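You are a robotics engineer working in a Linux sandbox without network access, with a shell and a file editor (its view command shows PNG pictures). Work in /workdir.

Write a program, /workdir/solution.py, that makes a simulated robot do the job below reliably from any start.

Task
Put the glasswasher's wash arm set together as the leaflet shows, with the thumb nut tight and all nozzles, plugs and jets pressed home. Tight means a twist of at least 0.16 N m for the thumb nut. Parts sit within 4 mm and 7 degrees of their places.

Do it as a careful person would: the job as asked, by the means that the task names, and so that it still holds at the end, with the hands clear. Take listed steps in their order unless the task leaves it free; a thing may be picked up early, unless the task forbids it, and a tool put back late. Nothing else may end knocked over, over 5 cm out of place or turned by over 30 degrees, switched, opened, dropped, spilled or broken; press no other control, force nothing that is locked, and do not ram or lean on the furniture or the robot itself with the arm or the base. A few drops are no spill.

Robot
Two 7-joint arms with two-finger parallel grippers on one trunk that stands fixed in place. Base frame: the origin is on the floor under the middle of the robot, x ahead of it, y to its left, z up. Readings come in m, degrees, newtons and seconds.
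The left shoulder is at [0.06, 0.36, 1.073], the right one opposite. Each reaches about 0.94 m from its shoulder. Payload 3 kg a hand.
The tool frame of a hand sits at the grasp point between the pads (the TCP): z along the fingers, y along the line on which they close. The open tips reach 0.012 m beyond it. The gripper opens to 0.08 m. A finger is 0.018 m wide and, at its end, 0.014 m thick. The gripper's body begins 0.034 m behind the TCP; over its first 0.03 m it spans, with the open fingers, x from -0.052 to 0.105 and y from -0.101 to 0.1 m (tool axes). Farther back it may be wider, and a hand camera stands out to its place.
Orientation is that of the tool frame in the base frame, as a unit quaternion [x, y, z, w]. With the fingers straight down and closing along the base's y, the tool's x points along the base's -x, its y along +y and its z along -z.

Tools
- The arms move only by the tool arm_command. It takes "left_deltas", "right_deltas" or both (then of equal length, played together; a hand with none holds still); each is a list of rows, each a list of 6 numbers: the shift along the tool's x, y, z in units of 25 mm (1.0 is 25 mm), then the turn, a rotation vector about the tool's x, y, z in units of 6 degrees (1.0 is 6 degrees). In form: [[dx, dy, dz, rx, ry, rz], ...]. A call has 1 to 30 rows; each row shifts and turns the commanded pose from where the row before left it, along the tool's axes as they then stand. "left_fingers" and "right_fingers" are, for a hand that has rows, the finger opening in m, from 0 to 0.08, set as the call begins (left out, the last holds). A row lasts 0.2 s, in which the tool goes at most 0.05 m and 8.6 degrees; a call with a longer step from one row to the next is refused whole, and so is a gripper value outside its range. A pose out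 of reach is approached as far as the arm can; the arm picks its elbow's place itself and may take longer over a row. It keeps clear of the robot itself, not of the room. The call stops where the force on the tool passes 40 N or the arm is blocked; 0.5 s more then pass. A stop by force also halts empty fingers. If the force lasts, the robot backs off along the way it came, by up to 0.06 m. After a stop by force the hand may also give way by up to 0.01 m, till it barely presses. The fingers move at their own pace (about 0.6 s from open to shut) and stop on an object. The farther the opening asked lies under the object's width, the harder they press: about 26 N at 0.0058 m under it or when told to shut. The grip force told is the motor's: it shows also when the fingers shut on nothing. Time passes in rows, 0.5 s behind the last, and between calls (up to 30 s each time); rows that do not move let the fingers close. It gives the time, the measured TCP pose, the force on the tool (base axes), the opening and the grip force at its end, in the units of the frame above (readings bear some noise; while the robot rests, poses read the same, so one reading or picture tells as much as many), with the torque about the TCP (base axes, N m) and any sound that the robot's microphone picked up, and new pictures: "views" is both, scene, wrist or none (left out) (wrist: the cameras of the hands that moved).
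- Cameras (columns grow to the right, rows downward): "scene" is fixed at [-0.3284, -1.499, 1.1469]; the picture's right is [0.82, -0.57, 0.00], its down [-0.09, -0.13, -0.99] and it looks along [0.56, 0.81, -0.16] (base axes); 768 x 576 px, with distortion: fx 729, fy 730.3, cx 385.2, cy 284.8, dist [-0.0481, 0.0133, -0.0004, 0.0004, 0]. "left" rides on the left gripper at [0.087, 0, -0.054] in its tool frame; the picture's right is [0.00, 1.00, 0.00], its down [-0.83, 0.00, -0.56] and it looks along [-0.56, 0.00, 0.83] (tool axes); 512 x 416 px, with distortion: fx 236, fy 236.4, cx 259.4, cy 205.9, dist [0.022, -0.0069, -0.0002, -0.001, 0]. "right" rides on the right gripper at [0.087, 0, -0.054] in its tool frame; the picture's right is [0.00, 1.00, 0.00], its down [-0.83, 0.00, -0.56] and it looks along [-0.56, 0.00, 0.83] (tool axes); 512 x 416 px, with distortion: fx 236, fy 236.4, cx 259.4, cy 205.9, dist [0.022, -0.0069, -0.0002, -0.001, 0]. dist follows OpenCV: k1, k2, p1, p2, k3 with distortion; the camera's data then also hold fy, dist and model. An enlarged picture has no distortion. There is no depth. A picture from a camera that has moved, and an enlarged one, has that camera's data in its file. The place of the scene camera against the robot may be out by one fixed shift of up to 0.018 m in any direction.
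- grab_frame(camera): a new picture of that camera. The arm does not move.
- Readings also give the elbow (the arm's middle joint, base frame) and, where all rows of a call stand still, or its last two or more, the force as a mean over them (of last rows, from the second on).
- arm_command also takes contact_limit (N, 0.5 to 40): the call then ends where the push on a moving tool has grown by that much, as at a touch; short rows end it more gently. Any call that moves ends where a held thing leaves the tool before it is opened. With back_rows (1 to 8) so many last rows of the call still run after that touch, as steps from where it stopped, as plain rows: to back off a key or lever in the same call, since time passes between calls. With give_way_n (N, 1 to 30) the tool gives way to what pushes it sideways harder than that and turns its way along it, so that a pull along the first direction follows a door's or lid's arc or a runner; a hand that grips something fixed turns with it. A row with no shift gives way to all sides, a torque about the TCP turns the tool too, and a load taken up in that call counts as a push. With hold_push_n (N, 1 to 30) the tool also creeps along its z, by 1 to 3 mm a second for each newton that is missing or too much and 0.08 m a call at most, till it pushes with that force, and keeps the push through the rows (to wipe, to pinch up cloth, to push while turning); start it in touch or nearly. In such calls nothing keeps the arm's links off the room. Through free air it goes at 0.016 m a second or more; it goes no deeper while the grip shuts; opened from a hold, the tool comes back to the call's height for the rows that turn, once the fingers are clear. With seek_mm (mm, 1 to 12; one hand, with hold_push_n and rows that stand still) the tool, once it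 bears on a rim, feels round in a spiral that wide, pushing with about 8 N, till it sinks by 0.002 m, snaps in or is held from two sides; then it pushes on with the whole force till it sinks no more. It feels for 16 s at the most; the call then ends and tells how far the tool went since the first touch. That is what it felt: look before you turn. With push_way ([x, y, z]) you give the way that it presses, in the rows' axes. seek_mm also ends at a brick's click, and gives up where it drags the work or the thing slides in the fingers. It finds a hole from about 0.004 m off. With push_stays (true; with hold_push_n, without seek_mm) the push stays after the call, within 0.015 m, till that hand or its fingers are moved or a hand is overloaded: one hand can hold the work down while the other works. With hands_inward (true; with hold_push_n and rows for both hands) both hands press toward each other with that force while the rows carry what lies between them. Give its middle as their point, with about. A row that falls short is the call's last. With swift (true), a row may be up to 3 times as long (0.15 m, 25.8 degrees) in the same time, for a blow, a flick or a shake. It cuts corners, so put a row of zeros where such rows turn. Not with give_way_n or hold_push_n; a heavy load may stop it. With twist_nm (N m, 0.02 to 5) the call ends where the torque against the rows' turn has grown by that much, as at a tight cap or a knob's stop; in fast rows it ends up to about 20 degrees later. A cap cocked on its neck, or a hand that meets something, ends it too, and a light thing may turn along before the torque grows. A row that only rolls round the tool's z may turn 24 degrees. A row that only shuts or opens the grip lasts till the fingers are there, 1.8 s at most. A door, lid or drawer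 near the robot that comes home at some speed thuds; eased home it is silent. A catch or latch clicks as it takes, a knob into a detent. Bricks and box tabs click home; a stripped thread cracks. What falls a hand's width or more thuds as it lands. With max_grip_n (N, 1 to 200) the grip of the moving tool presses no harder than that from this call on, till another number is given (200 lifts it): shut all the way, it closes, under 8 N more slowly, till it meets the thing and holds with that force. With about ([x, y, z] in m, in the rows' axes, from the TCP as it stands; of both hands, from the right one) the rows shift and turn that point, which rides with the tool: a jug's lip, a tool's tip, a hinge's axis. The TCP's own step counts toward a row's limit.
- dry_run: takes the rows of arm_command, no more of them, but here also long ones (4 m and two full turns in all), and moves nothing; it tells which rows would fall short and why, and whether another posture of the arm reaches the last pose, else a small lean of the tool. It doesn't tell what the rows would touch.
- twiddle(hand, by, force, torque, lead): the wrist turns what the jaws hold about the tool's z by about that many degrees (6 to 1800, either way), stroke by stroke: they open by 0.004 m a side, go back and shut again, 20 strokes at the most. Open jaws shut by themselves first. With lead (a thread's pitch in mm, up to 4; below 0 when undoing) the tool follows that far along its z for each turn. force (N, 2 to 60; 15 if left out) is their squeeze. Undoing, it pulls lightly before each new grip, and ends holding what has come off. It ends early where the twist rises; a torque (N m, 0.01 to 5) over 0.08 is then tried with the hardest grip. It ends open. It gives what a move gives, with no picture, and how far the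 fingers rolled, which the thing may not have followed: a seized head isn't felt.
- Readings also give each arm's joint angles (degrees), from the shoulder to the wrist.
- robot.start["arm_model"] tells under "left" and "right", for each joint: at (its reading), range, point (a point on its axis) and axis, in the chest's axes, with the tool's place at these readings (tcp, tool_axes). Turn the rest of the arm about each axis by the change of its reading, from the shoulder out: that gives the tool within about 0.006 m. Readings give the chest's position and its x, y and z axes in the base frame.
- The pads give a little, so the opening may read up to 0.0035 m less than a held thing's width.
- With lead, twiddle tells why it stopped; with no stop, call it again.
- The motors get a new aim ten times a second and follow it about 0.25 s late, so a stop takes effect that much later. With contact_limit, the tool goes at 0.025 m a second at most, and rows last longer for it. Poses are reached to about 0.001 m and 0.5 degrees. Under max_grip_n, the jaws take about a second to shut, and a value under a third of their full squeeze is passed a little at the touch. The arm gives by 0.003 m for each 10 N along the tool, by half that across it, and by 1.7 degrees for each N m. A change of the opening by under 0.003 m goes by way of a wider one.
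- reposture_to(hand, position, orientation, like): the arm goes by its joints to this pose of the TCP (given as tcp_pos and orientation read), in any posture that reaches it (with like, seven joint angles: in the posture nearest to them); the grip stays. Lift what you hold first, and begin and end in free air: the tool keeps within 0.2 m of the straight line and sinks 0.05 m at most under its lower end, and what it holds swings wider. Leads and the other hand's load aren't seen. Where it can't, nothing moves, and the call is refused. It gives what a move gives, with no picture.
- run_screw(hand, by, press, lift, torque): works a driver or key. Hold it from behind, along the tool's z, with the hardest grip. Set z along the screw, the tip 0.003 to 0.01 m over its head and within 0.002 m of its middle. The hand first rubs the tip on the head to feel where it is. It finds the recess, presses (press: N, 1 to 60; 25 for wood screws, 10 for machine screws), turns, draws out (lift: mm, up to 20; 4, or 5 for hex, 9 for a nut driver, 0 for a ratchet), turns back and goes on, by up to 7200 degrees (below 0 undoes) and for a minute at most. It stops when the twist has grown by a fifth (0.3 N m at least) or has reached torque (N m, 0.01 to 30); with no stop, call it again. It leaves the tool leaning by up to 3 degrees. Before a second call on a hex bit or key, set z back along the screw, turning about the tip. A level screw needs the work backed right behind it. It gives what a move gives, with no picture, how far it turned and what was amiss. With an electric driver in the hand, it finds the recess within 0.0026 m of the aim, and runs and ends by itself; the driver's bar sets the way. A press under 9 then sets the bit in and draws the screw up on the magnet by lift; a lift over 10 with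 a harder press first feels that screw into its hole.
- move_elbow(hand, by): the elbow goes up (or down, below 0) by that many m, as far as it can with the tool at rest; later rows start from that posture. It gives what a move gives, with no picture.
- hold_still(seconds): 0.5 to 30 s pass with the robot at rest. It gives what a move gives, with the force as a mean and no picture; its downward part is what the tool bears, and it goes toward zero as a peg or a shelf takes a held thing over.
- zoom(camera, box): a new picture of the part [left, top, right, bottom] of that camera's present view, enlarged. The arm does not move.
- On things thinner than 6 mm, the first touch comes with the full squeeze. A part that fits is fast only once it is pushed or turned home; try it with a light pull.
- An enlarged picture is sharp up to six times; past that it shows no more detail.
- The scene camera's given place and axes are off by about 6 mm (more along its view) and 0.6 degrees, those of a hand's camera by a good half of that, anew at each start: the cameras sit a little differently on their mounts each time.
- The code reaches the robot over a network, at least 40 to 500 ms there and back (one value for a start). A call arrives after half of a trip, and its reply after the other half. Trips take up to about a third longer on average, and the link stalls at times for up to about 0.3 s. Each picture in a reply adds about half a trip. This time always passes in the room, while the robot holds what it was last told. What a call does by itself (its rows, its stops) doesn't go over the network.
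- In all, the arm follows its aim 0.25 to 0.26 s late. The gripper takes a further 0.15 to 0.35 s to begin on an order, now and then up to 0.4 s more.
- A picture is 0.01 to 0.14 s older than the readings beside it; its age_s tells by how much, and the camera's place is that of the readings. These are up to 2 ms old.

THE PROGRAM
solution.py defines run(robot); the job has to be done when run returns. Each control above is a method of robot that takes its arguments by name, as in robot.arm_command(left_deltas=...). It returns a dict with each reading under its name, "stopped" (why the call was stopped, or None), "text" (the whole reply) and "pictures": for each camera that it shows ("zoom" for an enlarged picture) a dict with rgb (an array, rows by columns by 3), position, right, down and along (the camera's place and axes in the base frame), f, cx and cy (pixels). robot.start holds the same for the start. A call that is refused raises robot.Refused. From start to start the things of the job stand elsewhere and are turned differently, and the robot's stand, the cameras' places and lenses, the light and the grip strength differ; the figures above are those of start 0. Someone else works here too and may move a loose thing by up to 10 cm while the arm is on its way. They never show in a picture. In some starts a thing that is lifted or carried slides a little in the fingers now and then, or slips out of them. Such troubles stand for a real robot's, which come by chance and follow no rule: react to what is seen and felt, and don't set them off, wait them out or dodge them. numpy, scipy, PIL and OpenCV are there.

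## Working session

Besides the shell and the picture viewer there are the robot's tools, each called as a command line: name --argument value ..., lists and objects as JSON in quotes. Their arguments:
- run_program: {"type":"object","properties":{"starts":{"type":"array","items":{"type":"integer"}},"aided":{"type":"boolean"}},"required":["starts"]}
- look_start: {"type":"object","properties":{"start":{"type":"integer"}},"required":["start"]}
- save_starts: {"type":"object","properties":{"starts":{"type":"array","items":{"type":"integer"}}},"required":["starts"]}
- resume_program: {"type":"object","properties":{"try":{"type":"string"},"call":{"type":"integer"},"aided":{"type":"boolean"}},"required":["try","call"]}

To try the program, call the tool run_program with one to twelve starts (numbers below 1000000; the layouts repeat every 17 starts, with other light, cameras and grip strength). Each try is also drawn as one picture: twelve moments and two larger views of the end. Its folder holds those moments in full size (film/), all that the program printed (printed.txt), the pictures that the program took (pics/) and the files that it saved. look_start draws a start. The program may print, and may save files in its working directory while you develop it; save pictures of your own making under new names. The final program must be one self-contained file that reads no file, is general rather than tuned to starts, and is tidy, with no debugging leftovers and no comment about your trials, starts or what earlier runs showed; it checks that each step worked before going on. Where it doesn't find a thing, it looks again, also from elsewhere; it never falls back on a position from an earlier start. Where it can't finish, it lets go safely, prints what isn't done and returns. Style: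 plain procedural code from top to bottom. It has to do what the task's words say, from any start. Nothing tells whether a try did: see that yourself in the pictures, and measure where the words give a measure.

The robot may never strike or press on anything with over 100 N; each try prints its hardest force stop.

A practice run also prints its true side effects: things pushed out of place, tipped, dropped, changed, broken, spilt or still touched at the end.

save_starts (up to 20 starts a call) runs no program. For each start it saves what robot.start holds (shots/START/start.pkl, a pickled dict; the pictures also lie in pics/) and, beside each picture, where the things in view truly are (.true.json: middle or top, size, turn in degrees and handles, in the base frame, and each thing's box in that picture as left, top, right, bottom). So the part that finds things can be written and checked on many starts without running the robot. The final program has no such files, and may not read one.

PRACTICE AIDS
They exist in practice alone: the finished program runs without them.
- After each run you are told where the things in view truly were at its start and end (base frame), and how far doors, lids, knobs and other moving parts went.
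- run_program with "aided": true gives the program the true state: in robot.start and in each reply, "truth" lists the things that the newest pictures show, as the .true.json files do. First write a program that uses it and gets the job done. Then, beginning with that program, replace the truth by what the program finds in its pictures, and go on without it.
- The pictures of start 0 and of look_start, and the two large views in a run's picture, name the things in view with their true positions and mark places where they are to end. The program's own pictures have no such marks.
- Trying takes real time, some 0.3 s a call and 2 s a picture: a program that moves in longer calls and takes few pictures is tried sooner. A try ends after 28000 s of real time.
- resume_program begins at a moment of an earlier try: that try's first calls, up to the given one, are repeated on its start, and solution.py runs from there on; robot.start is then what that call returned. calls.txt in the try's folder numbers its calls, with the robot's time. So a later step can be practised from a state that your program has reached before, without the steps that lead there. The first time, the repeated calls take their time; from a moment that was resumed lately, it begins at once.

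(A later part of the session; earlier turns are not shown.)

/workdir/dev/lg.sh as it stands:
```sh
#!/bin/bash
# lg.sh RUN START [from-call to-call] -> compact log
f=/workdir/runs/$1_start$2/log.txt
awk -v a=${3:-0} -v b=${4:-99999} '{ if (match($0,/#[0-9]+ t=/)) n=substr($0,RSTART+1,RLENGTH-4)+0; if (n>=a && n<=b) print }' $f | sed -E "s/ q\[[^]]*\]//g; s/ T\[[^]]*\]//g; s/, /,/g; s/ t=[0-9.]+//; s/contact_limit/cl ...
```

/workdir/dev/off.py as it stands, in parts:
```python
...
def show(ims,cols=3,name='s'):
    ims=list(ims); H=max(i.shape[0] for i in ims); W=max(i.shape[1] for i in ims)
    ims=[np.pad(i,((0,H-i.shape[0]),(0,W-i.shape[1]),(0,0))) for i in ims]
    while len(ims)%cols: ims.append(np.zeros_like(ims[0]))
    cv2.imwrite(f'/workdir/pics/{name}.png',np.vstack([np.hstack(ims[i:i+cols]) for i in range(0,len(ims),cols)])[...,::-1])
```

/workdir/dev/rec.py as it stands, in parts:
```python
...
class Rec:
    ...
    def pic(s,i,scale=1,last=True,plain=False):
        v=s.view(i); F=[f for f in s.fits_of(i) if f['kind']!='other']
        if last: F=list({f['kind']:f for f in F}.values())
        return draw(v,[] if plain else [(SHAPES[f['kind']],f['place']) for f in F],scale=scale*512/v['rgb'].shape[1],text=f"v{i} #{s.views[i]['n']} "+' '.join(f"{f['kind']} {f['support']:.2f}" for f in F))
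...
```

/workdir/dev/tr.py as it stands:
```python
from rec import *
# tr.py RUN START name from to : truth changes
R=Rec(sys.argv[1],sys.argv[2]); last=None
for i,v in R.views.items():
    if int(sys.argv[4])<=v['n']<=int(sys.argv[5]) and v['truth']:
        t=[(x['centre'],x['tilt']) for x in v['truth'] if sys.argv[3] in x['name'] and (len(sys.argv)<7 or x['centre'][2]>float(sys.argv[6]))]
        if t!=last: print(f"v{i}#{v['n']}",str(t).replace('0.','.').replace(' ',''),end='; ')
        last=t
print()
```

```bash
cd /workdir/dev; cat > /tmp/a.py <<'EOF'
from rec import *
ims=[]
for s,ids in ((18,(15,16)),(30,(16,26)),):
    R=Rec('015',s); ims+=[R.pic(i,0.8) for i in ids]
show(ims,4)
EOF
PYTHONPATH=. python3 /tmp/a.py; cd ..; dev/lg.sh 015 30 64 200 | cut -c1-190 | sed -n 1,8p; sed -n 128,186p runs/015_start30/log.txt | cut -c1-200 | sed 's/ T\[[^]]*\]//; s/ q\[[^]]*\]//'
```

```text
 #66  n=8 | l p[521.8,52.4,1152.6] F[0.3,-0.4,-0.3] w65.8 
 #71  n=8 | l p[541.3,303.8,1152.7] F[0.5,-0.2,-0.5] w65.8 
 #76  n=8 | r p[524.4,-49.6,1151.7] F[1.3,-0.3,-0.5] w79.9 
 #81  n=8 | r p[544.2,-304.0,1153.5] F[0.2,0.0,0.2] w79.9 
 < recognise None 12.0s
    <hub [606.1,101.3,740.3]> [-0.0,-0.0,1.0] 
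    <wash arm [603.1,503.8,750.1]> [-0.0045,0.2117,0.9773] 
    <rinse arm [331.6,504.0,754.1]> [0.9682,-0.0022,-0.25] 
 > slide_on left <hub [605.8, 101.5, 740.3]> P[605.8, 101.5, 752.3]z[-0.0, -0.0, 1.0]y15.0
  #95 t=169.1  n=11 | l p[561.7, 84.5, 884.7] F[0.8, 0.6, -0.4] w57.2 g33.5 
  fit sees_hub hub v[25] s=0.61 d[-0.7, -0.5, 0.0] r[-0.0, 0.0, 0.0] err[-0.8, 0.1, 0.3]
  fit look_with_load strainer v[26] s=0.98 d[-0.1, 0.1, 0.3] r[-0.1, -0.0, -0.0] err[0.0, 0.0, 1.3]
  fit sight_spindle spindle v[26] s=1.00 d[-0.2, -0.4, -0.0] r[0.0, -0.0, 0.0] 
  #98 t=171.0  n=3 | l p[606.7, 96.7, 879.3] F[0.0, -0.3, 0.2] w57.2 g33.5 
  #99 t=172.0  n=2 | l p[607.2, 97.4, 875.4] F[-0.7, 0.1, 1.0] w57.2 g34.4 
  #100 t=173.0  n=2 | l p[607.0, 98.8, 870.5] F[0.5, 0.0, -0.1] w57.2 g34.0 
  fit look_with_load strainer v[27] s=0.97 d[-0.0, 0.0, 0.1] r[0.1, 0.0, -0.0] err[0.1, 0.5, 1.6]
  #102 t=174.3  n=2 | l p[606.1, 99.2, 865.0] F[0.1, 1.3, -1.0] w57.2 g34.5 
  > twist_past left P[605.7, 101.1, 752.3]z[-0.0, -0.0, 1.0]y15.0 0.7743
   #103 t=180.9  n=30 contact_limit=4 | l p[605.2, 97.8, 795.4] F[-0.1, -0.2, -0.3] w57.2 g34.3 
   #104 t=181.7  n=1 contact_limit=4 | l p[606.5, 98.1, 794.0] F[-0.1, -0.1, 0.2] w57.2 g34.5 
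  < twist_past P[605.7, 101.1, 752.3]z[-0.0, -0.0, 1.0]y15.0 0.1s
  #105 t=183.5  n=6 contact_limit=8 | l p[606.4, 98.2, 780.3] F[-1.8, -1.0, 4.0] w57.2 g33.6 
  #106 t=185.3  n=2 fingers=0.0662 | l p[606.4, 98.2, 780.3] F[1.0, 0.5, -0.3] w66.1 g0.0 
  #107 t=187.3  n=7 | l p[605.8, 99.7, 849.3] F[-0.2, 0.3, 0.9] w66.1 g0.1 
  > height_over_seat left strainer P[605.8, 101.5, 752.3]z[-0.0, -0.0, 1.0]y15.0
   fit height_over_seat strainer v[28] s=0.98 d[-0.6, 0.3, 1.0] r[-0.2, -0.3, 0.0] err[-0.8, -0.1, 1.3]
  < height_over_seat 0.001 0.2s
> add_part ring 1
 < best_spin ((0.4869, left, P[554.4, 246.2, 758.1]z[0.0, 0.0, -1.0]y105.0), 0) 0.2s
 > take left <ring [554.4, 246.2, 744.3]> P[554.4, 246.2, 758.1]z[0.0, 0.0, -1.0]y105.0
  #109 t=190.1  n=8 fingers=0.0387 | l p[552.7, 246.0, 813.9] F[-0.7, 0.4, 0.3] w38.9 g0.1 
  > examine <ring [554.4, 246.2, 744.3]> (v29)
   fit examine_turned ring v[29] s=0.98 d[-0.6, 1.7, 0.0] r[-0.0, -0.0, 0.0] err[-0.1, 0.8, 0.3]
   fit examine_turned ring v[29] s=0.98 d[0.0, -0.0, 0.1] r[-0.7, -0.3, -0.0] err[-0.1, 0.9, 0.4]
  < examine True 0.3s
  #111 t=191.6  n=2 | l p[552.3, 247.7, 788.7] F[0.0, -0.3, 0.2] w38.9 g0.0 
  #112 t=192.6  n=2 | l p[553.7, 248.4, 781.5] F[-0.7, 0.5, -0.3] w38.9 g0.1 
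  #113 t=194.4  n=5 contact_limit=5 | l p[555.1, 247.8, 758.0] F[-0.1, 0.8, 0.6] w38.9 g0.0 
  #114 t=195.6  n=1 fingers=0.0 | l p[555.0, 247.9, 758.2] F[-0.9, -0.3, 0.3] w27.7 g34.1 
  fit take ring v[30] s=0.79 d[0.5, -0.9, 0.1] r[-0.3, -1.5, -0.0] err[0.2, -0.7, -0.6]
  #116 t=197.4  n=4 | l p[555.2, 248.1, 792.2] F[0.3, 0.1, -0.3] w27.7 g34.3 
 < best_spin ((0.4804, <hub [605.8, 101.5, 740.3]>, P[605.8, 101.5, 774.3]z[-0.0, -0.0, 1.0]y-0.0), 0) 0.0s
 > slide_on left <hub [605.8, 101.5, 740.3]> P[605.8, 101.5, 774.3]z[-0.0, -0.0, 1.0]y-0.0
  #117 t=199.6  n=7 | l p[608.3, 103.3, 871.3] F[0.1, 1.0, -0.2] w27.6 g34.2 
  fit sees_hub hub v[31] s=0.68 d[-0.5, -0.0, 0.0] r[-0.0, 0.0, -0.0] err[-0.7, 0.5, 0.3]
  fit look_with_load ring v[32] s=0.85 d[-0.0, -0.0, -0.0] r[0.1, -0.0, -0.0] err[0.4, -0.6, 0.6]
  fit sight_spindle spindle v[32] s=0.83 d[-0.4, -0.3, 0.0] r[0.0, 0.0, -0.0] 
  #120 t=201.3  n=2 | l p[608.1, 103.4, 867.1] F[0.4, 0.4, 0.0] w27.6 g33.8 
  #121 t=202.3  n=2 | l p[605.9, 103.0, 861.0] F[0.7, 0.9, -0.5] w27.6 g33.6 
  #122 t=203.3  n=2 | l p[605.3, 103.5, 855.3] F[-0.2, 0.5, 0.5] w27.6 g33.9 
  fit look_with_load ring v[33] s=0.80 d[-0.0, 0.0, 0.1] r[0.4, 0.0, -0.0] err[0.3, -0.4, -0.3]
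  fit sight_spindle spindle v[33] s=0.86 d[-0.2, 0.2, 0.0] r[0.0, 0.0, -0.0] 
  #124 t=204.6  n=2 | l p[604.9, 103.2, 850.1] F[0.5, 0.6, -0.3] w27.6 g34.2 
  > twist_past left P[605.3, 101.5, 774.3]z[-0.0, -0.0, 1.0]y-0.0 0.8213
   #125 t=208.2  n=19 contact_limit=4 | l p[605.1, 102.1, 832.1] F[0.5, -0.6, -0.1] w27.6 g34.4 stopped in row 15 (left hand): the force on the to
   #126 t=209.7  n=9 contact_limit=4 | l p[604.8, 101.8, 831.9] F[3.4, -2.1, 0.0] w27.6 g34.4 stopped in row 4 (left hand): the force on the tool ch
   #127 t=211.3  n=9 contact_limit=4 | l p[604.6, 101.9, 832.1] F[3.4, -0.9, 0.7] w27.6 g33.4 stopped in row 5 (left hand): the force on the tool c
   #128 t=213.0  n=9 contact_limit=4 | l p[604.6, 101.9, 832.5] F[1.8, -1.5, 0.2] w27.6 g33.8 stopped in row 5 (left hand): the force on the tool 
   #129 t=214.6  n=10 contact_limit=4 | l p[604.0, 102.4, 833.5] F[3.0, -1.4, 0.1] w27.6 g34.0 stopped in row 5 (left hand): the force on the tool c
   #130 t=216.5  n=16 contact_limit=4 | l p[602.5, 103.1, 834.7] F[-1.4, -1.0, 1.3] w27.6 g33.6 stopped in row 6 (left hand): the force on the tool 
   #131 t=218.2  n=14 contact_limit=4 | l p[602.6, 102.6, 834.4] F[-0.5, 0.6, 0.8] w27.6 g33.7 stopped in row 5 (left hand): the force on the tool 
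   #132 t=219.9  n=13 contact_limit=4 | l p[602.6, 102.8, 834.5] F[-0.5, 0.3, 0.8] w27.6 g33.8 stopped in row 5 (left hand): the force on the tool 
   #133 t=221.8  n=16 contact_limit=4 | l p[602.7, 102.3, 834.4] F[0.0, -0.7, -0.1] w27.6 g34.4 stopped in row 6 (left hand): the force on the tool
   #134 t=224.1  n=13 contact_limit=4 | l p[604.8, 102.2, 832.5] F[1.7, -1.3, -0.1] w27.6 g34.0 stopped in row 8 (left hand): the force on the tool
   !! TROUBLE twist_past the ring caught on the spindle
> withdrawTraceback (most recent call last):
  File "/tmp/a.py", line 1, in <module>
    from rec import *
  File "/workdir/dev/rec.py", line 1, in <module>
    from off import *
  File "/workdir/dev/off.py", line 2, in <module>
    for _f in sorted(glob.glob('/workdir/src/*.py')): exec(compile(open(_f).read(),_f,'exec'))
                                                      ~~~~^^^^^^^^^^^^^^^^^^^^^^^^^^^^^^^^^^^^
  File "/workdir/src/10_base.py", line 7, in <module>
    import cv2
ModuleNotFoundError: No module named 'cv2'
```

View /workdir/pics/s.png

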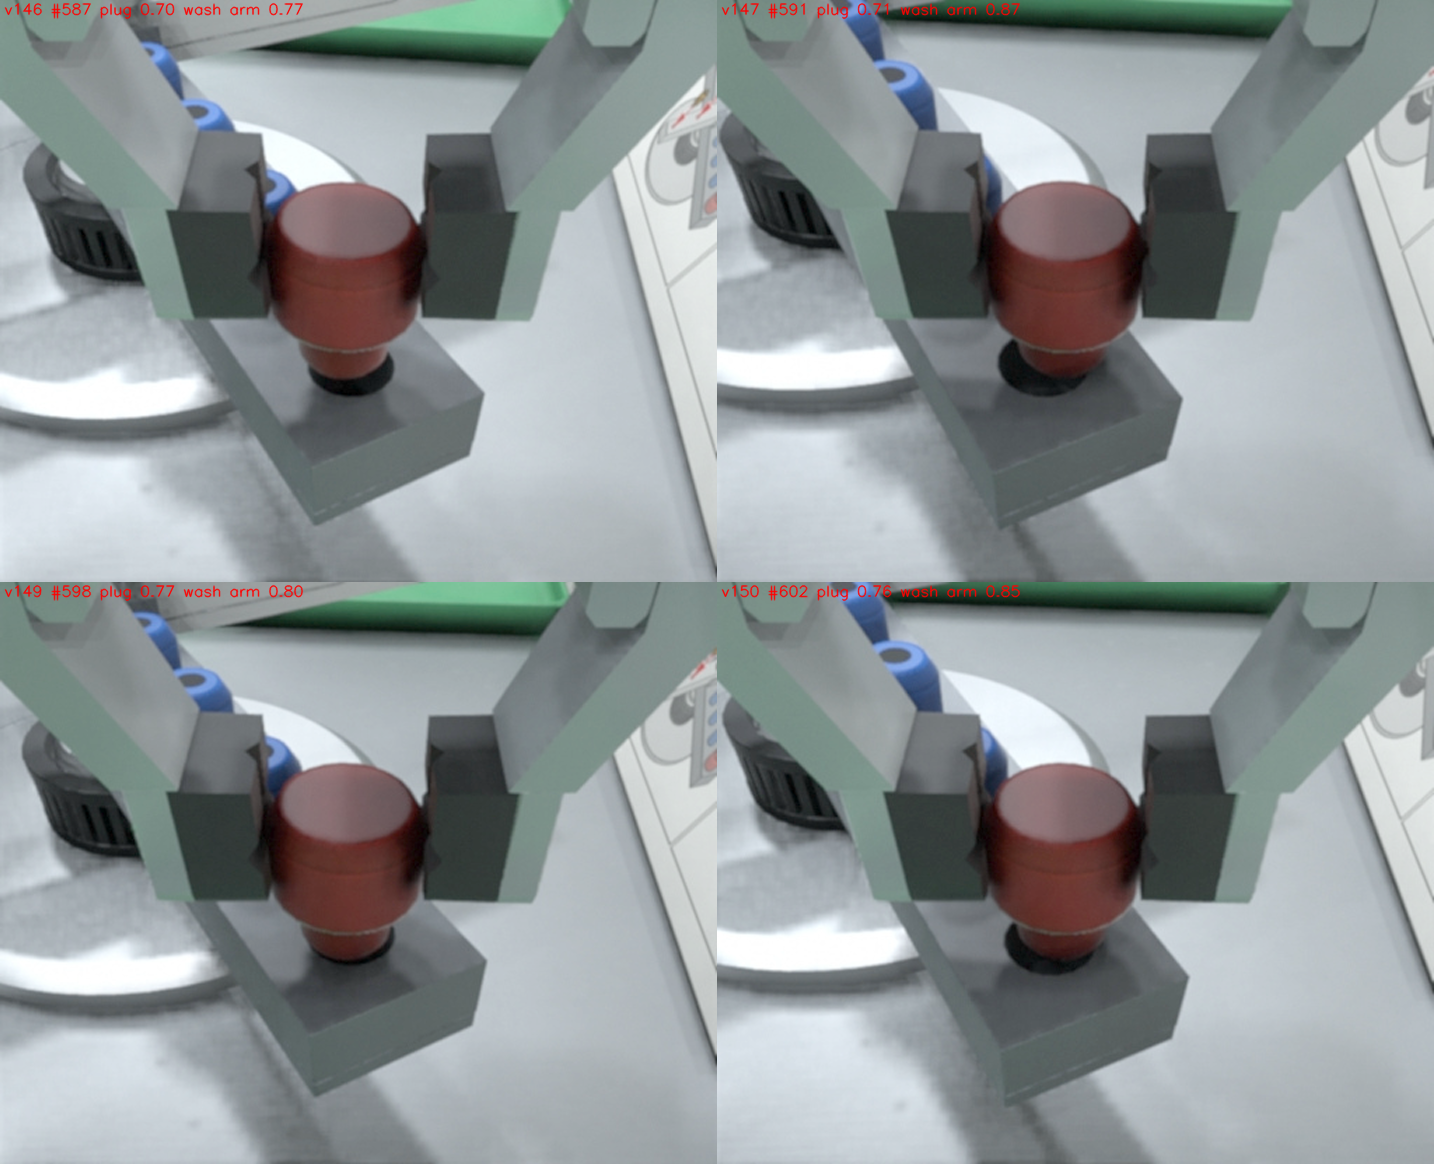

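```bash
cd /workdir/dev; cat > a.py <<'EOF'
from rec import *
ims=[]
for s,ids in ((18,(16,)),(20,(16,)),(30,(16,26)),):
    R=Rec('015',s); ims+=[R.pic(i,0.7) for i in ids]
show(ims,4)
EOF
python3 a.py
```

```text
(no output)
```

View /workdir/pics/s.png

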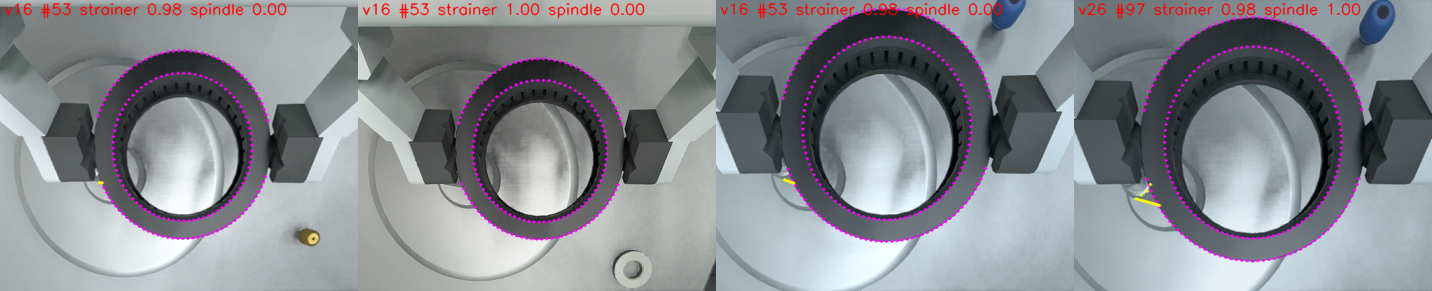

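```bash
cd /workdir; sed -n '301,930p' runs/015_start30/log.txt | grep -v "^ *#\|<nozzle\|<jet\|<plug\|<ring\|<nut\|<hub\|<wash\|<strainer\|measure_hub\|withdraw\|survey\|add_part\|recognise" | cut -c1-175 | head -90; cat src/60_find.py | sed -n 1,135p
```

```text
 > inspect_side <rinse arm [331.6, 504.0, 754.1]>
  fit inspect_side rinse arm v[53, 54] s=0.39 d[-2.6, 5.0, -1.5] r[-0.6, 5.5, -0.1] err?
  fit inspect_side rinse arm v[53, 54] s=0.38 d[-2.6, 0.3, 0.6] r[-0.1, -3.5, -0.4] err?
  fit inspect_side rinse arm v[53, 54] s=0.33 d[-5.4, 1.9, -5.0] r[-1.6, 2.6, 0.4] err?
  fit inspect_side rinse arm v[53, 54] s=0.34 d[-1.4, 1.1, -0.1] r[0.3, -1.5, -0.5] err?
  !! TROUBLE inspect_side the rinse arm is not where it was
    <rinse arm [355.6, 283.8, 751.1]> [0.999, -0.0107, -0.0429] 
 > inspect_side <rinse arm [355.6, 283.8, 751.1]>
  fit inspect_side rinse arm v[61, 62] s=0.81 d[0.3, 1.1, -1.2] r[0.1, -0.6, 0.0] err[-0.1, 0.8, -0.7]
  fit inspect_side rinse arm v[61, 62] s=0.87 d[0.3, 0.0, -1.0] r[0.1, -0.5, -0.0] err[-0.1, -0.2, -0.7]
  fit inspect_side rinse arm v[61, 62] s=0.66 d[1.6, 1.3, -2.1] r[-0.0, -8.0, 0.0] err[0.4, 1.0, -0.0]
  fit inspect_side rinse arm v[61, 62] s=0.63 d[-0.3, 0.9, -0.9] r[0.1, 3.2, 0.0] err[-0.4, 0.6, 0.8]
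 < best_spin ((inf, None, None), 0) 0.0s
 < best_spin ((10.1406, left, P[362.9, 283.8, 765.3]z[0.0, 0.0, -1.0]y89.4), 0) 1.4s
 > take left <rinse arm [369.9, 283.7, 750.4]> P[362.9, 283.8, 765.3]z[0.0, 0.0, -1.0]y89.4
  > examine <rinse arm [369.9, 283.7, 750.4]> (v63)
   fit examine rinse arm v[63] s=0.94 d[0.2, -0.0, -0.3] r[-0.2, -1.6, 0.0] err[0.1, -0.3, -1.2]
  < examine True 0.2s
  > examine <rinse arm [370.1, 283.7, 750.1]> (v63, v64)
   fit examine rinse arm v[63, 64] s=0.91 d[-0.6, 0.0, 0.3] r[0.2, 2.1, -0.1] err[-0.5, -0.2, -0.6]
  < examine True 0.3s
  fit take rinse arm v[65] s=0.91 d[-0.2, 0.0, 0.1] r[0.1, 0.3, -0.2] err[-0.5, -0.2, -0.4]
 < best_spin ((inf, None, None), 0) 0.0s
 > put_down left
  < best_resting_place (P[803.9, 398.1, 766.1]z[0.0, 0.001, -1.0]y-90.0, P[797.1, 399.7, 751.1]z[1.0, -0.003, 0.0]y-90.2) 0.9s
 > topple <rinse arm [797.1, 399.7, 751.1]>
  > examine <rinse arm [797.1, 399.7, 751.1]> (v66)
   fit examine rinse arm v[66] s=0.84 d[4.2, -0.1, 0.4] r[-0.4, 5.1, -0.6] err[3.3, 2.5, -0.1]
  < examine True 0.2s
      <rinse arm [783.2, 395.5, 752.5]> [0.9991, -0.0064, 0.0416] 
 > inspect_side <rinse arm [783.2, 395.5, 752.5]>
  fit inspect_side rinse arm v[73, 74] s=0.89 d[0.6, 2.2, -1.8] r[0.5, -0.0, 0.2] err[-0.2, 0.7, -0.5]
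  fit inspect_side rinse arm v[73, 74] s=0.84 d[0.6, 0.4, -1.8] r[0.5, 0.1, 0.2] err[-0.2, -1.1, -0.5]
  fit inspect_side rinse arm v[73, 74] s=0.69 d[3.5, 3.2, -3.8] r[0.5, 0.1, 0.3] err[2.7, 1.7, -1.5]
  fit inspect_side rinse arm v[73, 74] s=0.66 d[1.8, -0.6, -4.0] r[0.5, 2.6, 0.3] err[1.2, -2.2, -1.4]
 > topple <rinse arm [783.8, 397.7, 750.5]>
  > examine <rinse arm [783.8, 397.7, 750.5]> (v75)
   fit examine rinse arm v[75] s=0.91 d[5.4, 0.0, 0.2] r[-0.5, -5.7, 0.2] err[5.2, 0.7, 0.3]
  < examine True 0.2s
      <rinse arm [759.2, 387.9, 755.7]> [0.9931, -0.005, 0.1174] 
 > inspect_side <rinse arm [759.2, 387.9, 755.7]>
  fit inspect_side rinse arm v[82, 83] s=0.57 d[6.7, -2.2, -0.6] r[-0.2, -3.1, 0.1] err[-9.1, -11.3, -0.0]
  fit inspect_side rinse arm v[82, 83] s=0.61 d[6.7, -3.6, 0.0] r[-0.2, -3.0, 0.1] err[-9.1, -12.7, -0.1]
  fit inspect_side rinse arm v[82, 83] s=0.39 d[-6.4, 0.7, -2.2] r[-0.5, 2.7, -0.2] err[-21.9, -8.3, -1.1]
  fit inspect_side rinse arm v[82, 83] s=0.62 d[7.2, -0.6, 0.6] r[0.2, -0.7, -0.1] err[-8.7, -9.7, 1.9]
 < best_spin ((inf, None, None), 0) 0.0s
 < best_spin ((0.0504, left, P[772.9, 384.3, 758.9]z[0.0, 0.0, -1.0]y89.8), 0) 0.1s
 > take left <rinse arm [779.8, 384.3, 751.2]> P[772.9, 384.3, 758.9]z[0.0, 0.0, -1.0]y89.8
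  > examine <rinse arm [779.8, 384.3, 751.2]> (v84)
   fit examine rinse arm v[84] s=0.74 d[-0.0, 0.0, -0.1] r[0.4, 1.2, -0.0] err[-9.2, -12.7, -0.1]
  < examine True 0.2s
  !! TROUBLE take the fingers met something on their way down
    <rinse arm [779.8, 384.3, 751.1]> [-0.9995, 0.0048, -0.0316] 
 < best_spin ((inf, None, None), 0) 0.0s
 < best_spin ((0.8731, left, P[772.8, 384.3, 758.9]z[0.0, 0.0, -1.0]y-90.3), 0) 0.1s
 > take left <rinse arm [779.8, 384.3, 751.1]> P[772.8, 384.3, 758.9]z[0.0, 0.0, -1.0]y-90.3
  > examine <rinse arm [779.8, 384.3, 751.1]> (v91)
   fit examine rinse arm v[91] s=0.53 d[1.1, -0.0, 0.0] r[-0.1, 0.4, -0.1] err[-8.1, -12.7, -0.0]
   !! TROUBLE examine the rinse arm is not where it was
    <rinse arm [775.1, 395.1, 752.4]> [0.9988, -0.0072, 0.0476] 
 > inspect_side <rinse arm [775.1, 395.1, 752.4]>
  fit inspect_side rinse arm v[98, 99] s=0.89 d[0.4, 2.7, -1.5] r[0.3, -0.0, 0.1] err[0.5, 0.8, -0.6]
  fit inspect_side rinse arm v[98, 99] s=0.83 d[0.4, -1.3, -1.5] r[0.3, -0.0, 0.2] err[0.4, -3.2, -0.6]
  fit inspect_side rinse arm v[98, 99] s=0.73 d[2.8, 2.2, -4.5] r[0.3, -0.8, 0.2] err[2.7, 0.3, -2.4]
  fit inspect_side rinse arm v[98, 99] s=0.59 d[1.8, 0.8, 0.6] r[-0.5, -6.8, -0.2] err[1.3, -1.1, 2.1]
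 > topple <rinse arm [775.5, 397.8, 750.4]>
  > examine <rinse arm [775.5, 397.8, 750.4]> (v100)
   fit examine rinse arm v[100] s=0.89 d[4.2, 0.1, 0.1] r[-0.4, 1.5, -0.0] err[4.7, 0.9, -0.7]
  < examine True 0.2s
      <rinse arm [766.6, 395.6, 744.7]> [0.8049, -0.0029, 0.5934] 
 < best_spin ((inf, None, None), 0) 0.0s
 < best_spin ((0.664, left, P[772.5, 455.6, 756.8]z[0.0, 0.0, -1.0]y89.8), 0) 0.3s
 > take left <rinse arm [766.6, 395.6, 744.7]> P[772.5, 455.6, 756.8]z[0.0, 0.0, -1.0]y89.8
  > examine <rinse arm [766.6, 395.6, 744.7]> (v107)
   fit examine rinse arm v[107] s=0.50 d[1.6, 1.3, -0.5] r[-0.5, 2.9, -0.2] err[-3.0, -0.1, -2.9]
   !! TROUBLE examine the rinse arm is not where it was
    <rinse arm [769.1, 395.3, 754.1]> [0.9987, -0.0086, 0.0494] 
 > inspect_side <rinse arm [769.1, 395.3, 754.1]>
  fit inspect_side rinse arm v[114, 115] s=0.89 d[1.4, 3.0, -1.5] r[0.3, -0.0, 0.2] err[0.5, 1.3, -0.6]
  fit inspect_side rinse arm v[114, 115] s=0.81 d[1.3, -3.3, -1.4] r[0.3, 0.1, 0.2] err[0.4, -5.0, -0.6]
  fit inspect_side rinse arm v[114, 115] s=0.67 d[3.6, -1.9, -3.0] r[0.2, 1.9, 0.2] err[2.9, -3.6, -1.2]
  fit inspect_side rinse arm v[114, 115] s=0.70 d[0.5, -0.9, -3.2] r[0.3, 9.1, 0.2] err[0.6, -2.7, -0.7]
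 > topple <rinse arm [770.5, 398.4, 750.4]>
  > examine <rinse arm [770.5, 398.4, 750.4]> (v116)
   fit examine rinse arm v[116] s=0.91 d[4.3, 0.1, 0.2] r[-0.3, 2.3, 0.0] err[4.8, 1.5, -0.7]
  < examine True 0.2s
      <rinse arm [758.0, 395.5, 752.8]> [0.9989, -0.0053, 0.0476] 
 > inspect_side <rinse arm [758.0, 395.5, 752.8]>
  fit inspect_side rinse arm v[123, 124] s=0.89 d[0.8, 3.1, -1.4] r[0.0, 0.0, -0.0] err[-0.2, 0.5, -1.1]
  fit inspect_side rinse arm v[123, 124] s=0.84 d[0.7, 1.8, -1.4] r[0.0, 0.2, -0.0] err[-0.3, -0.8, -1.1]
# ---------------------------------------------------------------- telling things by their colour and outline

HUES = {"nozzle": (195, 250), "plug": (-20, 18), "jet": (26, 116), "tray": (116, 170)}
GRID = 2 * MM
# A part on its side lies level or, if it is short enough, also dips onto its foot by so many degrees.
DIPS = {"plug": (0, 25), "nut": (0, 20)}


def hsv(view):
    if "hsv" not in view:
        view["hsv"] = cv2.cvtColor(smooth(view) * rig["white"][view["hand"]] / 255, cv2.COLOR_RGB2HSV)
    return np.moveaxis(view["hsv"], -1, 0)


def coloured(view, kind):
    """Which pixels have the colour of this kind of thing."""
    hue, saturation, value = hsv(view)
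    if kind in HUES:
        low, high = HUES[kind]
        return (np.abs(wrap(hue - (low + high) / 2)) < (high - low) / 2) & (saturation > 0.28) & (value > 0.06)
    if kind in ("nut", "strainer"):
        span = int(0.09 * view["f"] / (view["camera"][2, 3] - bench["table"]))
        return (saturation < 0.25) & (value < 0.75 * cv2.blur(value, (span, span)))
    return saturation < 0.2


def cover(view, bodies):
    """The pixels that these convex bodies, each given by its points, cover in a view."""
    mask = np.zeros(view["rgb"].shape[:2], np.uint8)
    for body in bodies:
        corners = cv2.convexHull(np.round(project(view, body) * 16).astype(np.int32))
        cv2.fillConvexPoly(mask, corners, 1, shift=4)
    return mask > 0


def bodies_of(shape, place):
    rings = [circle(*ring, 2 * MM) for ring in shape["profile"]]
    bodies = [corners_of(box[None]) for box in shape["boxes"]] + [np.vstack(pair) for pair in zip(rings, rings[1:])]
    return [apply(place, body) for body in bodies]


def grown(mask, pixels):
    return cv2.dilate(mask.astype(np.uint8), np.ones((2 * pixels + 1, 2 * pixels + 1))) > 0


def middle_pixel(mask):
    return np.argwhere(mask).mean(axis=0)[::-1]


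def hidden(view, things):
    """The pixels that show the fingers, their load, the leaflet or one of these things, but for the hub's foot."""
    bodies = [bench["leaflet"]]
    for shape, place in view["in front"]:
        bodies += bodies_of(shape, place)
    for thing in things:
        bodies += bodies_of(SHAPES[thing["kind"]], thing["place"])[3 * (thing["kind"] == "hub"):]
    return grown(cover(view, bodies), 4) | (view["rgb"].max(axis=-1) == 0)


def rested(kind, middle, rotation):
    """The pose of a thing, turned like this, that rests on the floor under this middle."""
    position = middle - rotation @ bounds(kind).mean(axis=0)
    position[2] = floor_at(middle) - (skin(kind) @ rotation[2]).min()
    return pose(position, rotation)


def attitude(place):
    return "upright" if place[2, 2] > 0.75 else "upside down" if place[2, 2] < -0.75 else "lying"


def on_table(points, margin=0.0):
    local = apply(inverse(bench["station"]), points)
    return (local[..., 0] > margin - 0.22) & (local[..., 0] < 0.42 - margin) & (np.abs(local[..., 1]) < 0.62 - margin)


def patches(view, kind, known):
    """The patches of a view that have the colour and about the size of this kind of small part."""
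    mask = cv2.medianBlur(np.uint8(coloured(view, kind) & ~hidden(view, known)), 3)
    count, labels, stats, middles = cv2.connectedComponentsWithStats(cv2.morphologyEx(mask, cv2.MORPH_CLOSE, np.ones((3, 3))))
    low, high = bounds(kind)
    found = []
    for label in range(1, count):
        point = at_height(view, middles[label], bench["table"] + 0.014)
        scale = view["f"] / apply(inverse(view["camera"]), point)[2]
        if on_table(point) and 0.3 < stats[label, 4] / ((high - low)[0] * scale) ** 2 < 5:
            corner = np.maximum(middles[label] - 0.03 * scale, 0).astype(int)
            window = tuple(slice(start, start + int(0.06 * scale)) for start in corner[::-1])
            own = binary_fill_holes(labels[window] == label)
            if own.any():
                found.append({"point": point, "mask": own, "rgb": own, "f": view["f"], "camera": view["camera"],
                              "middle": view["middle"] - corner})
    return found


def lay_onto(kind, rotation, patch):
    """Where a part that rests turned like this must be to make the patch, and how well the outlines then agree."""
    place = rested(kind, patch["point"], rotation)
    for _ in range(2):
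        drawn = cover(patch, bodies_of(SHAPES[kind], place))
        if not drawn.any():
            return place, 0.0
        here, there = at_height(patch, [middle_pixel(drawn), middle_pixel(patch["mask"])], patch["point"][2])
        place = rested(kind, apply(place, bounds(kind).mean(axis=0)) + there - here, rotation)
    drawn = cover(patch, bodies_of(SHAPES[kind], place))
    return place, (drawn & patch["mask"]).sum() / (drawn | patch["mask"]).sum()


def resting_poses(kind, seen):
    """The ways a small part may rest, with how well each explains these patches of it. The best comes first."""
    rotations = [np.eye(3), turn([1, 0, 0], 180)]
    rotations += [turn(UP, yaw) @ turn([0, 1, 0], 90 - dip) for yaw in range(0, 360, 12) for dip in DIPS.get(kind, [0])]
    poses = []
    for rotation in rotations:
        places, agreements = zip(*[lay_onto(kind, rotation, patch) for patch in seen])
        poses.append((np.mean(agreements) + 0.04 * (rotation[2, 2] > 0.9), places[0]))
    return sorted(poses, key=first, reverse=True)


def find_small(kind, views, known):
    """Nozzles, plugs, jets or the nut, as a list of (how sure, pose)."""
    found = [patch for view in views for patch in patches(view, kind, known)]
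    found.sort(key=lambda patch: np.linalg.norm(patch["point"] - patch["camera"][:3, 3]))
    results = []
    while found:
        same = [np.linalg.norm(patch["point"] - found[0]["point"]) < 0.015 for patch in found]
        results.append(resting_poses(kind, list(itertools.compress(found, same))[:3])[0])
        found = list(itertools.compress(found, np.logical_not(same)))
    return results


def edges_from_above(views, height, known):
    """A grid over the bench at this height, with the views' edges on it and the share of green."""
    xs, ys = np.meshgrid(np.arange(-0.24, 0.44, GRID), np.arange(-0.7, 0.7, GRID))
    grid = np.dstack([xs, ys, np.full(xs.shape, height)]) + bench["station"][:3, 3]
    total, weights = 0, 1e-4
```

```bash
cd /workdir; grep -n -A12 "> topple" runs/015_start30/log.txt | sed -n '1,26p' | sed 's/ T\[[^]]*\]//; s/ q\[[^]]*\]//' | cut -c1-170; cd dev; python3 tr.py 015 30 "rinse arm" 0 700 | awk '{k=$0; sub(/^[^ ]* [^ ]* /,"",k); if(k!=p)print; p=k}' | head -20; python3 rec.py 015 30 53,66,75,82,84,107 3 0.9
```

```text
377: > topple <rinse arm [797.1, 399.7, 751.1]>
378-  #265 t=486.5  n=24 fingers=0.06 | l p[786.1, 399.2, 822.5] F[0.1, -0.7, 0.2] w59.7 g0.1 
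379-  > examine <rinse arm [797.1, 399.7, 751.1]> (v66)
380-   fit examine rinse arm v[66] s=0.84 d[4.2, -0.1, 0.4] r[-0.4, 5.1, -0.6] err[3.3, 2.5, -0.1]
381-  < examine True 0.2s
382-  #267 t=487.8  n=2 | l p[790.7, 400.0, 797.8] F[0.3, -0.6, -0.5] w59.7 g0.1 
383-  #268 t=488.8  n=2 | l p[790.1, 399.4, 792.5] F[0.2, -0.4, 1.4] w59.7 g0.3 
384-  #269 t=490.6  n=6 contact_limit=5 | l p[790.1, 399.4, 767.2] F[-0.2, -0.5, -0.4] w59.7 g0.0 
385-  #270 t=494.4  n=16 contact_limit=6 | l p[765.4, 399.2, 776.0] F[-0.1, 0.4, 0.5] w59.7 g0.2 
386-  #271 t=496.2  n=6 | l p[765.2, 399.3, 826.2] F[0.0, -0.3, -0.1] w59.7 g0.0 
387-  > survey
388-   #272 t=499.6  n=13 | l p[581.0, 324.8, 1149.7] F[0.1, -0.2, -0.5] w59.7 g0.1 
389-   #273 t=502.4  n=10 | r p[584.0, -282.9, 1150.5] F[-0.4, 0.3, 0.5] w79.9 g0.0 
--
426: > topple <rinse arm [783.8, 397.7, 750.5]>
427-  #303 t=571.0  n=10 fingers=0.06 | l p[772.5, 398.4, 820.9] F[0.2, 0.3, -0.8] w60.0 g0.0 
428-  > examine <rinse arm [783.8, 397.7, 750.5]> (v75)
429-   fit examine rinse arm v[75] s=0.91 d[5.4, 0.0, 0.2] r[-0.5, -5.7, 0.2] err[5.2, 0.7, 0.3]
430-  < examine True 0.2s
431-  #305 t=572.3  n=2 | l p[778.1, 397.7, 795.4] F[0.5, -0.3, 0.5] w60.0 g0.1 
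432-  #306 t=573.3  n=2 | l p[777.5, 398.4, 790.8] F[0.1, 0.8, -0.6] w60.0 g0.0 
433-  #307 t=575.0  n=5 contact_limit=5 | l p[779.5, 397.2, 766.5] F[0.3, -1.0, -0.4] w60.0 g0.1 
434-  #308 t=578.9  n=16 contact_limit=6 | l p[753.1, 397.6, 776.3] F[0.1, 0.0, 0.3] w60.0 g0.1 
435-  #309 t=580.6  n=6 | l p[753.4, 398.5, 827.0] F[0.2, -0.7, 0.2] w60.0 g0.1 
436-  > survey
437-   #310 t=583.9  n=13 | l p[526.7, 400.2, 1153.8] F[1.2, 0.3, 0.9] w60.0 g0.1 
v1#4 [([.363,.284,.751],90)]; v65#257 [([.364,.284,.751],90)]; v66#266 [([.805,.397,.751],90)]; v67#277 [([.791,.397,.751],90)]; v76#315 [([.782,.397,.751],90)]; v101#422 [([.777,.397,.751],90)]; v117#491 [([.766,.398,.751],90)]; v126#530 [([.75,.399,.751],90)]; v145#606 [([.805,.451,.751],90)]; v146#617 [([.793,.444,.751],90)]; 
```

View /workdir/pics/s.png

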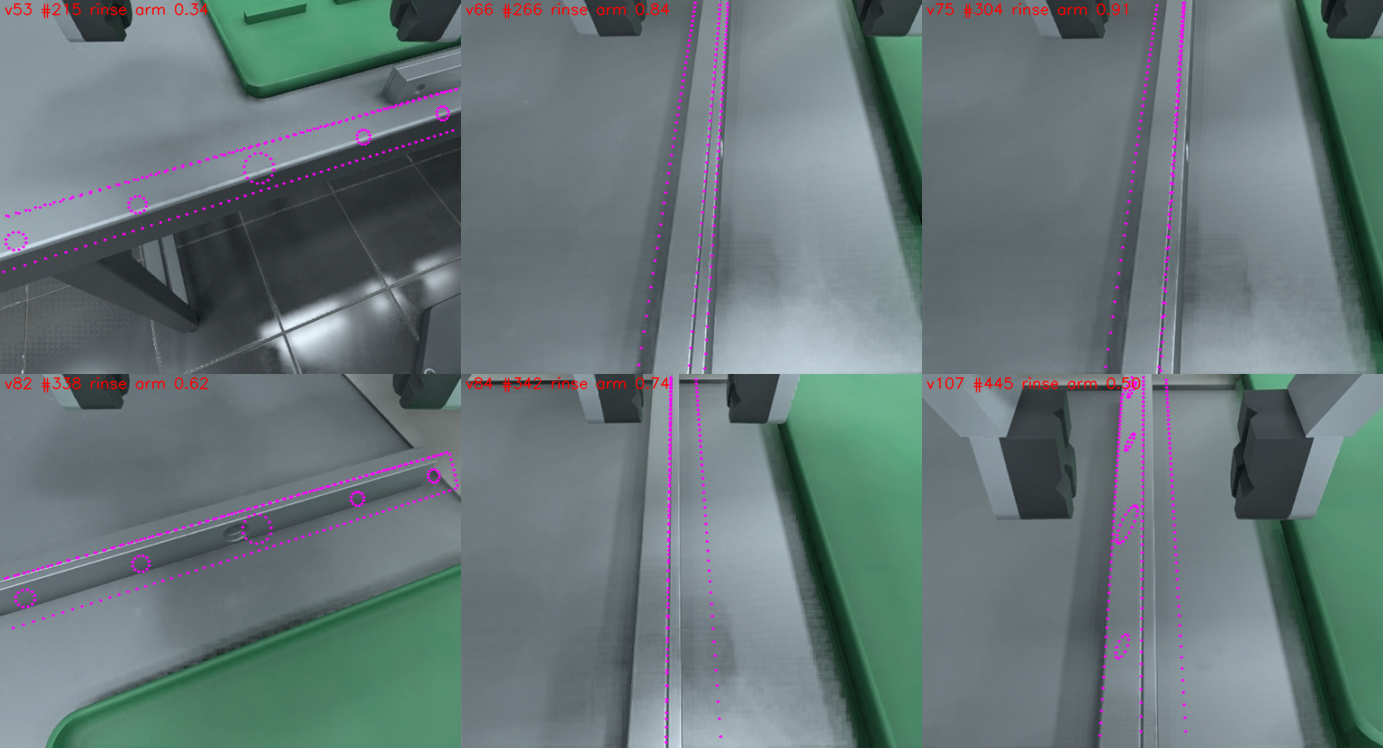

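```bash
cd /workdir; sed -n 135,230p src/60_find.py
```

```text
    total, weights = 0, 1e-4
    for view in views:
        pixels = project(view, grid)
        free = sample(np.float32(~hidden(view, known)), pixels) > 0.99
        weight = free * np.exp(-((grid - view["camera"][:3, 3])[..., :2] ** 2).sum(axis=-1, keepdims=True) / 0.22 ** 2)
        layers = [edge_field(sample(smooth(view), pixels)), sample(np.float32(coloured(view, "tray")), pixels)]
        total, weights = total + weight * np.dstack(layers), weights + weight
    return grid, cv2.GaussianBlur(np.float32(total / weights), (0, 0), 1.2)


def likely_spots(kind, roll, views, known, count):
    """Where the edges of a part's upper face best match the edges seen from above, as a list of poses."""
    points, ways = (vectors @ turn([1, 0, 0], roll).T for vectors in outline(SHAPES[kind], 5 * UP, 1 * MM))
    points -= [0, points[:, 1].mean(), min(points[:, 2].min(), 0)]
    top = {"hub": 12 * MM, "wash arm": 16 * MM, "nut": 25.8 * MM}.get(kind, points[:, 2].max())
    grid, layers = edges_from_above(views, top + (6 if kind in ARMS else 2) * MM, known)
    on_top = (np.abs(points[:, 2] - top) < 1.5 * MM) & (np.abs(ways[:, 2]) < 0.1)
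    points, ways = points[on_top], ways[on_top]
    reach = int(np.linalg.norm(points[:, :2], axis=1).max() / GRID) + 2
    layers = cv2.copyMakeBorder(layers, reach, reach, reach, reach, cv2.BORDER_CONSTANT)
    best, yaws = np.full(grid.shape[:2], -1.0), np.zeros(grid.shape[:2])
    for yaw in range(0, 180, 2) if kind in ARMS else [0]:
        kernel = np.zeros((2 * reach + 1, 2 * reach + 1, 3), np.float32)
        wx, wy, _ = (ways @ turn(UP, yaw).T).T
        for share, values in ((1, [wy * wy - wx * wx, -2 * wx * wy, 0 * wx]), (0.75, [0 * wx, 0 * wx, 0 * wx - 0.15])):
            columns, rows, _ = np.round(points * share @ turn(UP, yaw).T / GRID).astype(int).T + reach
            np.add.at(kernel, (rows, columns), np.transpose(values) / len(points))
        score = cv2.matchTemplate(layers, kernel, cv2.TM_CCORR)
        yaws[score > best] = yaw
        best = np.maximum(best, score)
    best[~on_table(grid)] = -1
    spots = []
    for _ in range(count):
        at = np.unravel_index(best.argmax(), best.shape)
        spots.append(rested(kind, grid[at], turn(UP, yaws[at]) @ turn([1, 0, 0], roll)))
        best[np.linalg.norm(grid - grid[at], axis=-1) < 0.02 + reach * GRID / 3] = -1
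    return spots


def nearest(views, point, count=2):
    return sorted(views, key=lambda view: np.linalg.norm(view["camera"][:3, 3] - point))[:count]


def colour_match(kind, place, view):
    """How well (0 to 1) a part's outline, put at this place, is filled with its colour. Of a peg, its head counts."""
    drawn = cover(view, bodies_of(SHAPES[kind], place)[3 * (kind in PEGS):])
    enough = 0.8 if kind in (*ARMS, "hub") else 0.45
    return min(coloured(view, kind)[drawn].mean() / enough, 1) if drawn.any() else 0.0


def rolled(kind, place, degrees):
    middle = pose([0, 0, section_of(kind)[1] / 2])
    return place @ middle @ pose(rotation=turn([1, 0, 0], degrees)) @ inverse(middle)


def edge_support(shape, place, views):
    """The share of a shape's edges, put at this place, that the views show."""
    return refine(shape, place, views, np.full(6, 1e-6), np.eye(3), (), place)[1]


def fit_arm(kind, spot, rolls, views):
    """How sure it is that an arm lies near this spot, rolled by about one of these angles, and its pose."""
    axes = turn(UP, bearing(spot[:3, 0]))
    best = (None, -1)
    for roll in rolls:
        start = rolled(kind, shifted(spot, 4 * MM * UP), roll)
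        best = max(best, fit(SHAPES[kind], start, views, (8, 6, 8), (18, 3, 2), axes), key=second)
        if best[1] > 0.87:
            break
    lines = SHAPES[kind]["lines"]
    ends = dict(SHAPES[kind], rims=[], lines=lines[np.abs(lines[:, :, 0].mean(axis=1)) > 0.1])
    return best[1] * min(edge_support(ends, best[0], views) / 0.5, 1), best[0]


def find_large(kind, views, known):
    """The hub, the arms, the strainer, the rings or the nut, as a list of (how sure, pose)."""
    results = []
    for roll in (0, 90) if kind == "rinse arm" else (0,):
        for spot in likely_spots(kind, roll, views, known, 2 * COUNTS[kind] + 1):
            near = nearest(views, spot[:3, 3])
            if kind in ARMS:
                sure, place = fit_arm(kind, spot, (0,) if roll else (0, 35, -35), near)
            else:
                spot[2, 3] = bench["table"] if kind == "hub" else spot[2, 3]
                sure, place = max((fit(SHAPES[kind], spot, [view], (5, 5, 0), 0)[::-1] for view in near), key=first)
            results.append((sure * colour_match(kind, place, near[0]), place))
            if sum(sure > 0.78 for sure, _ in results) == COUNTS[kind]:
                return results
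    return results
```

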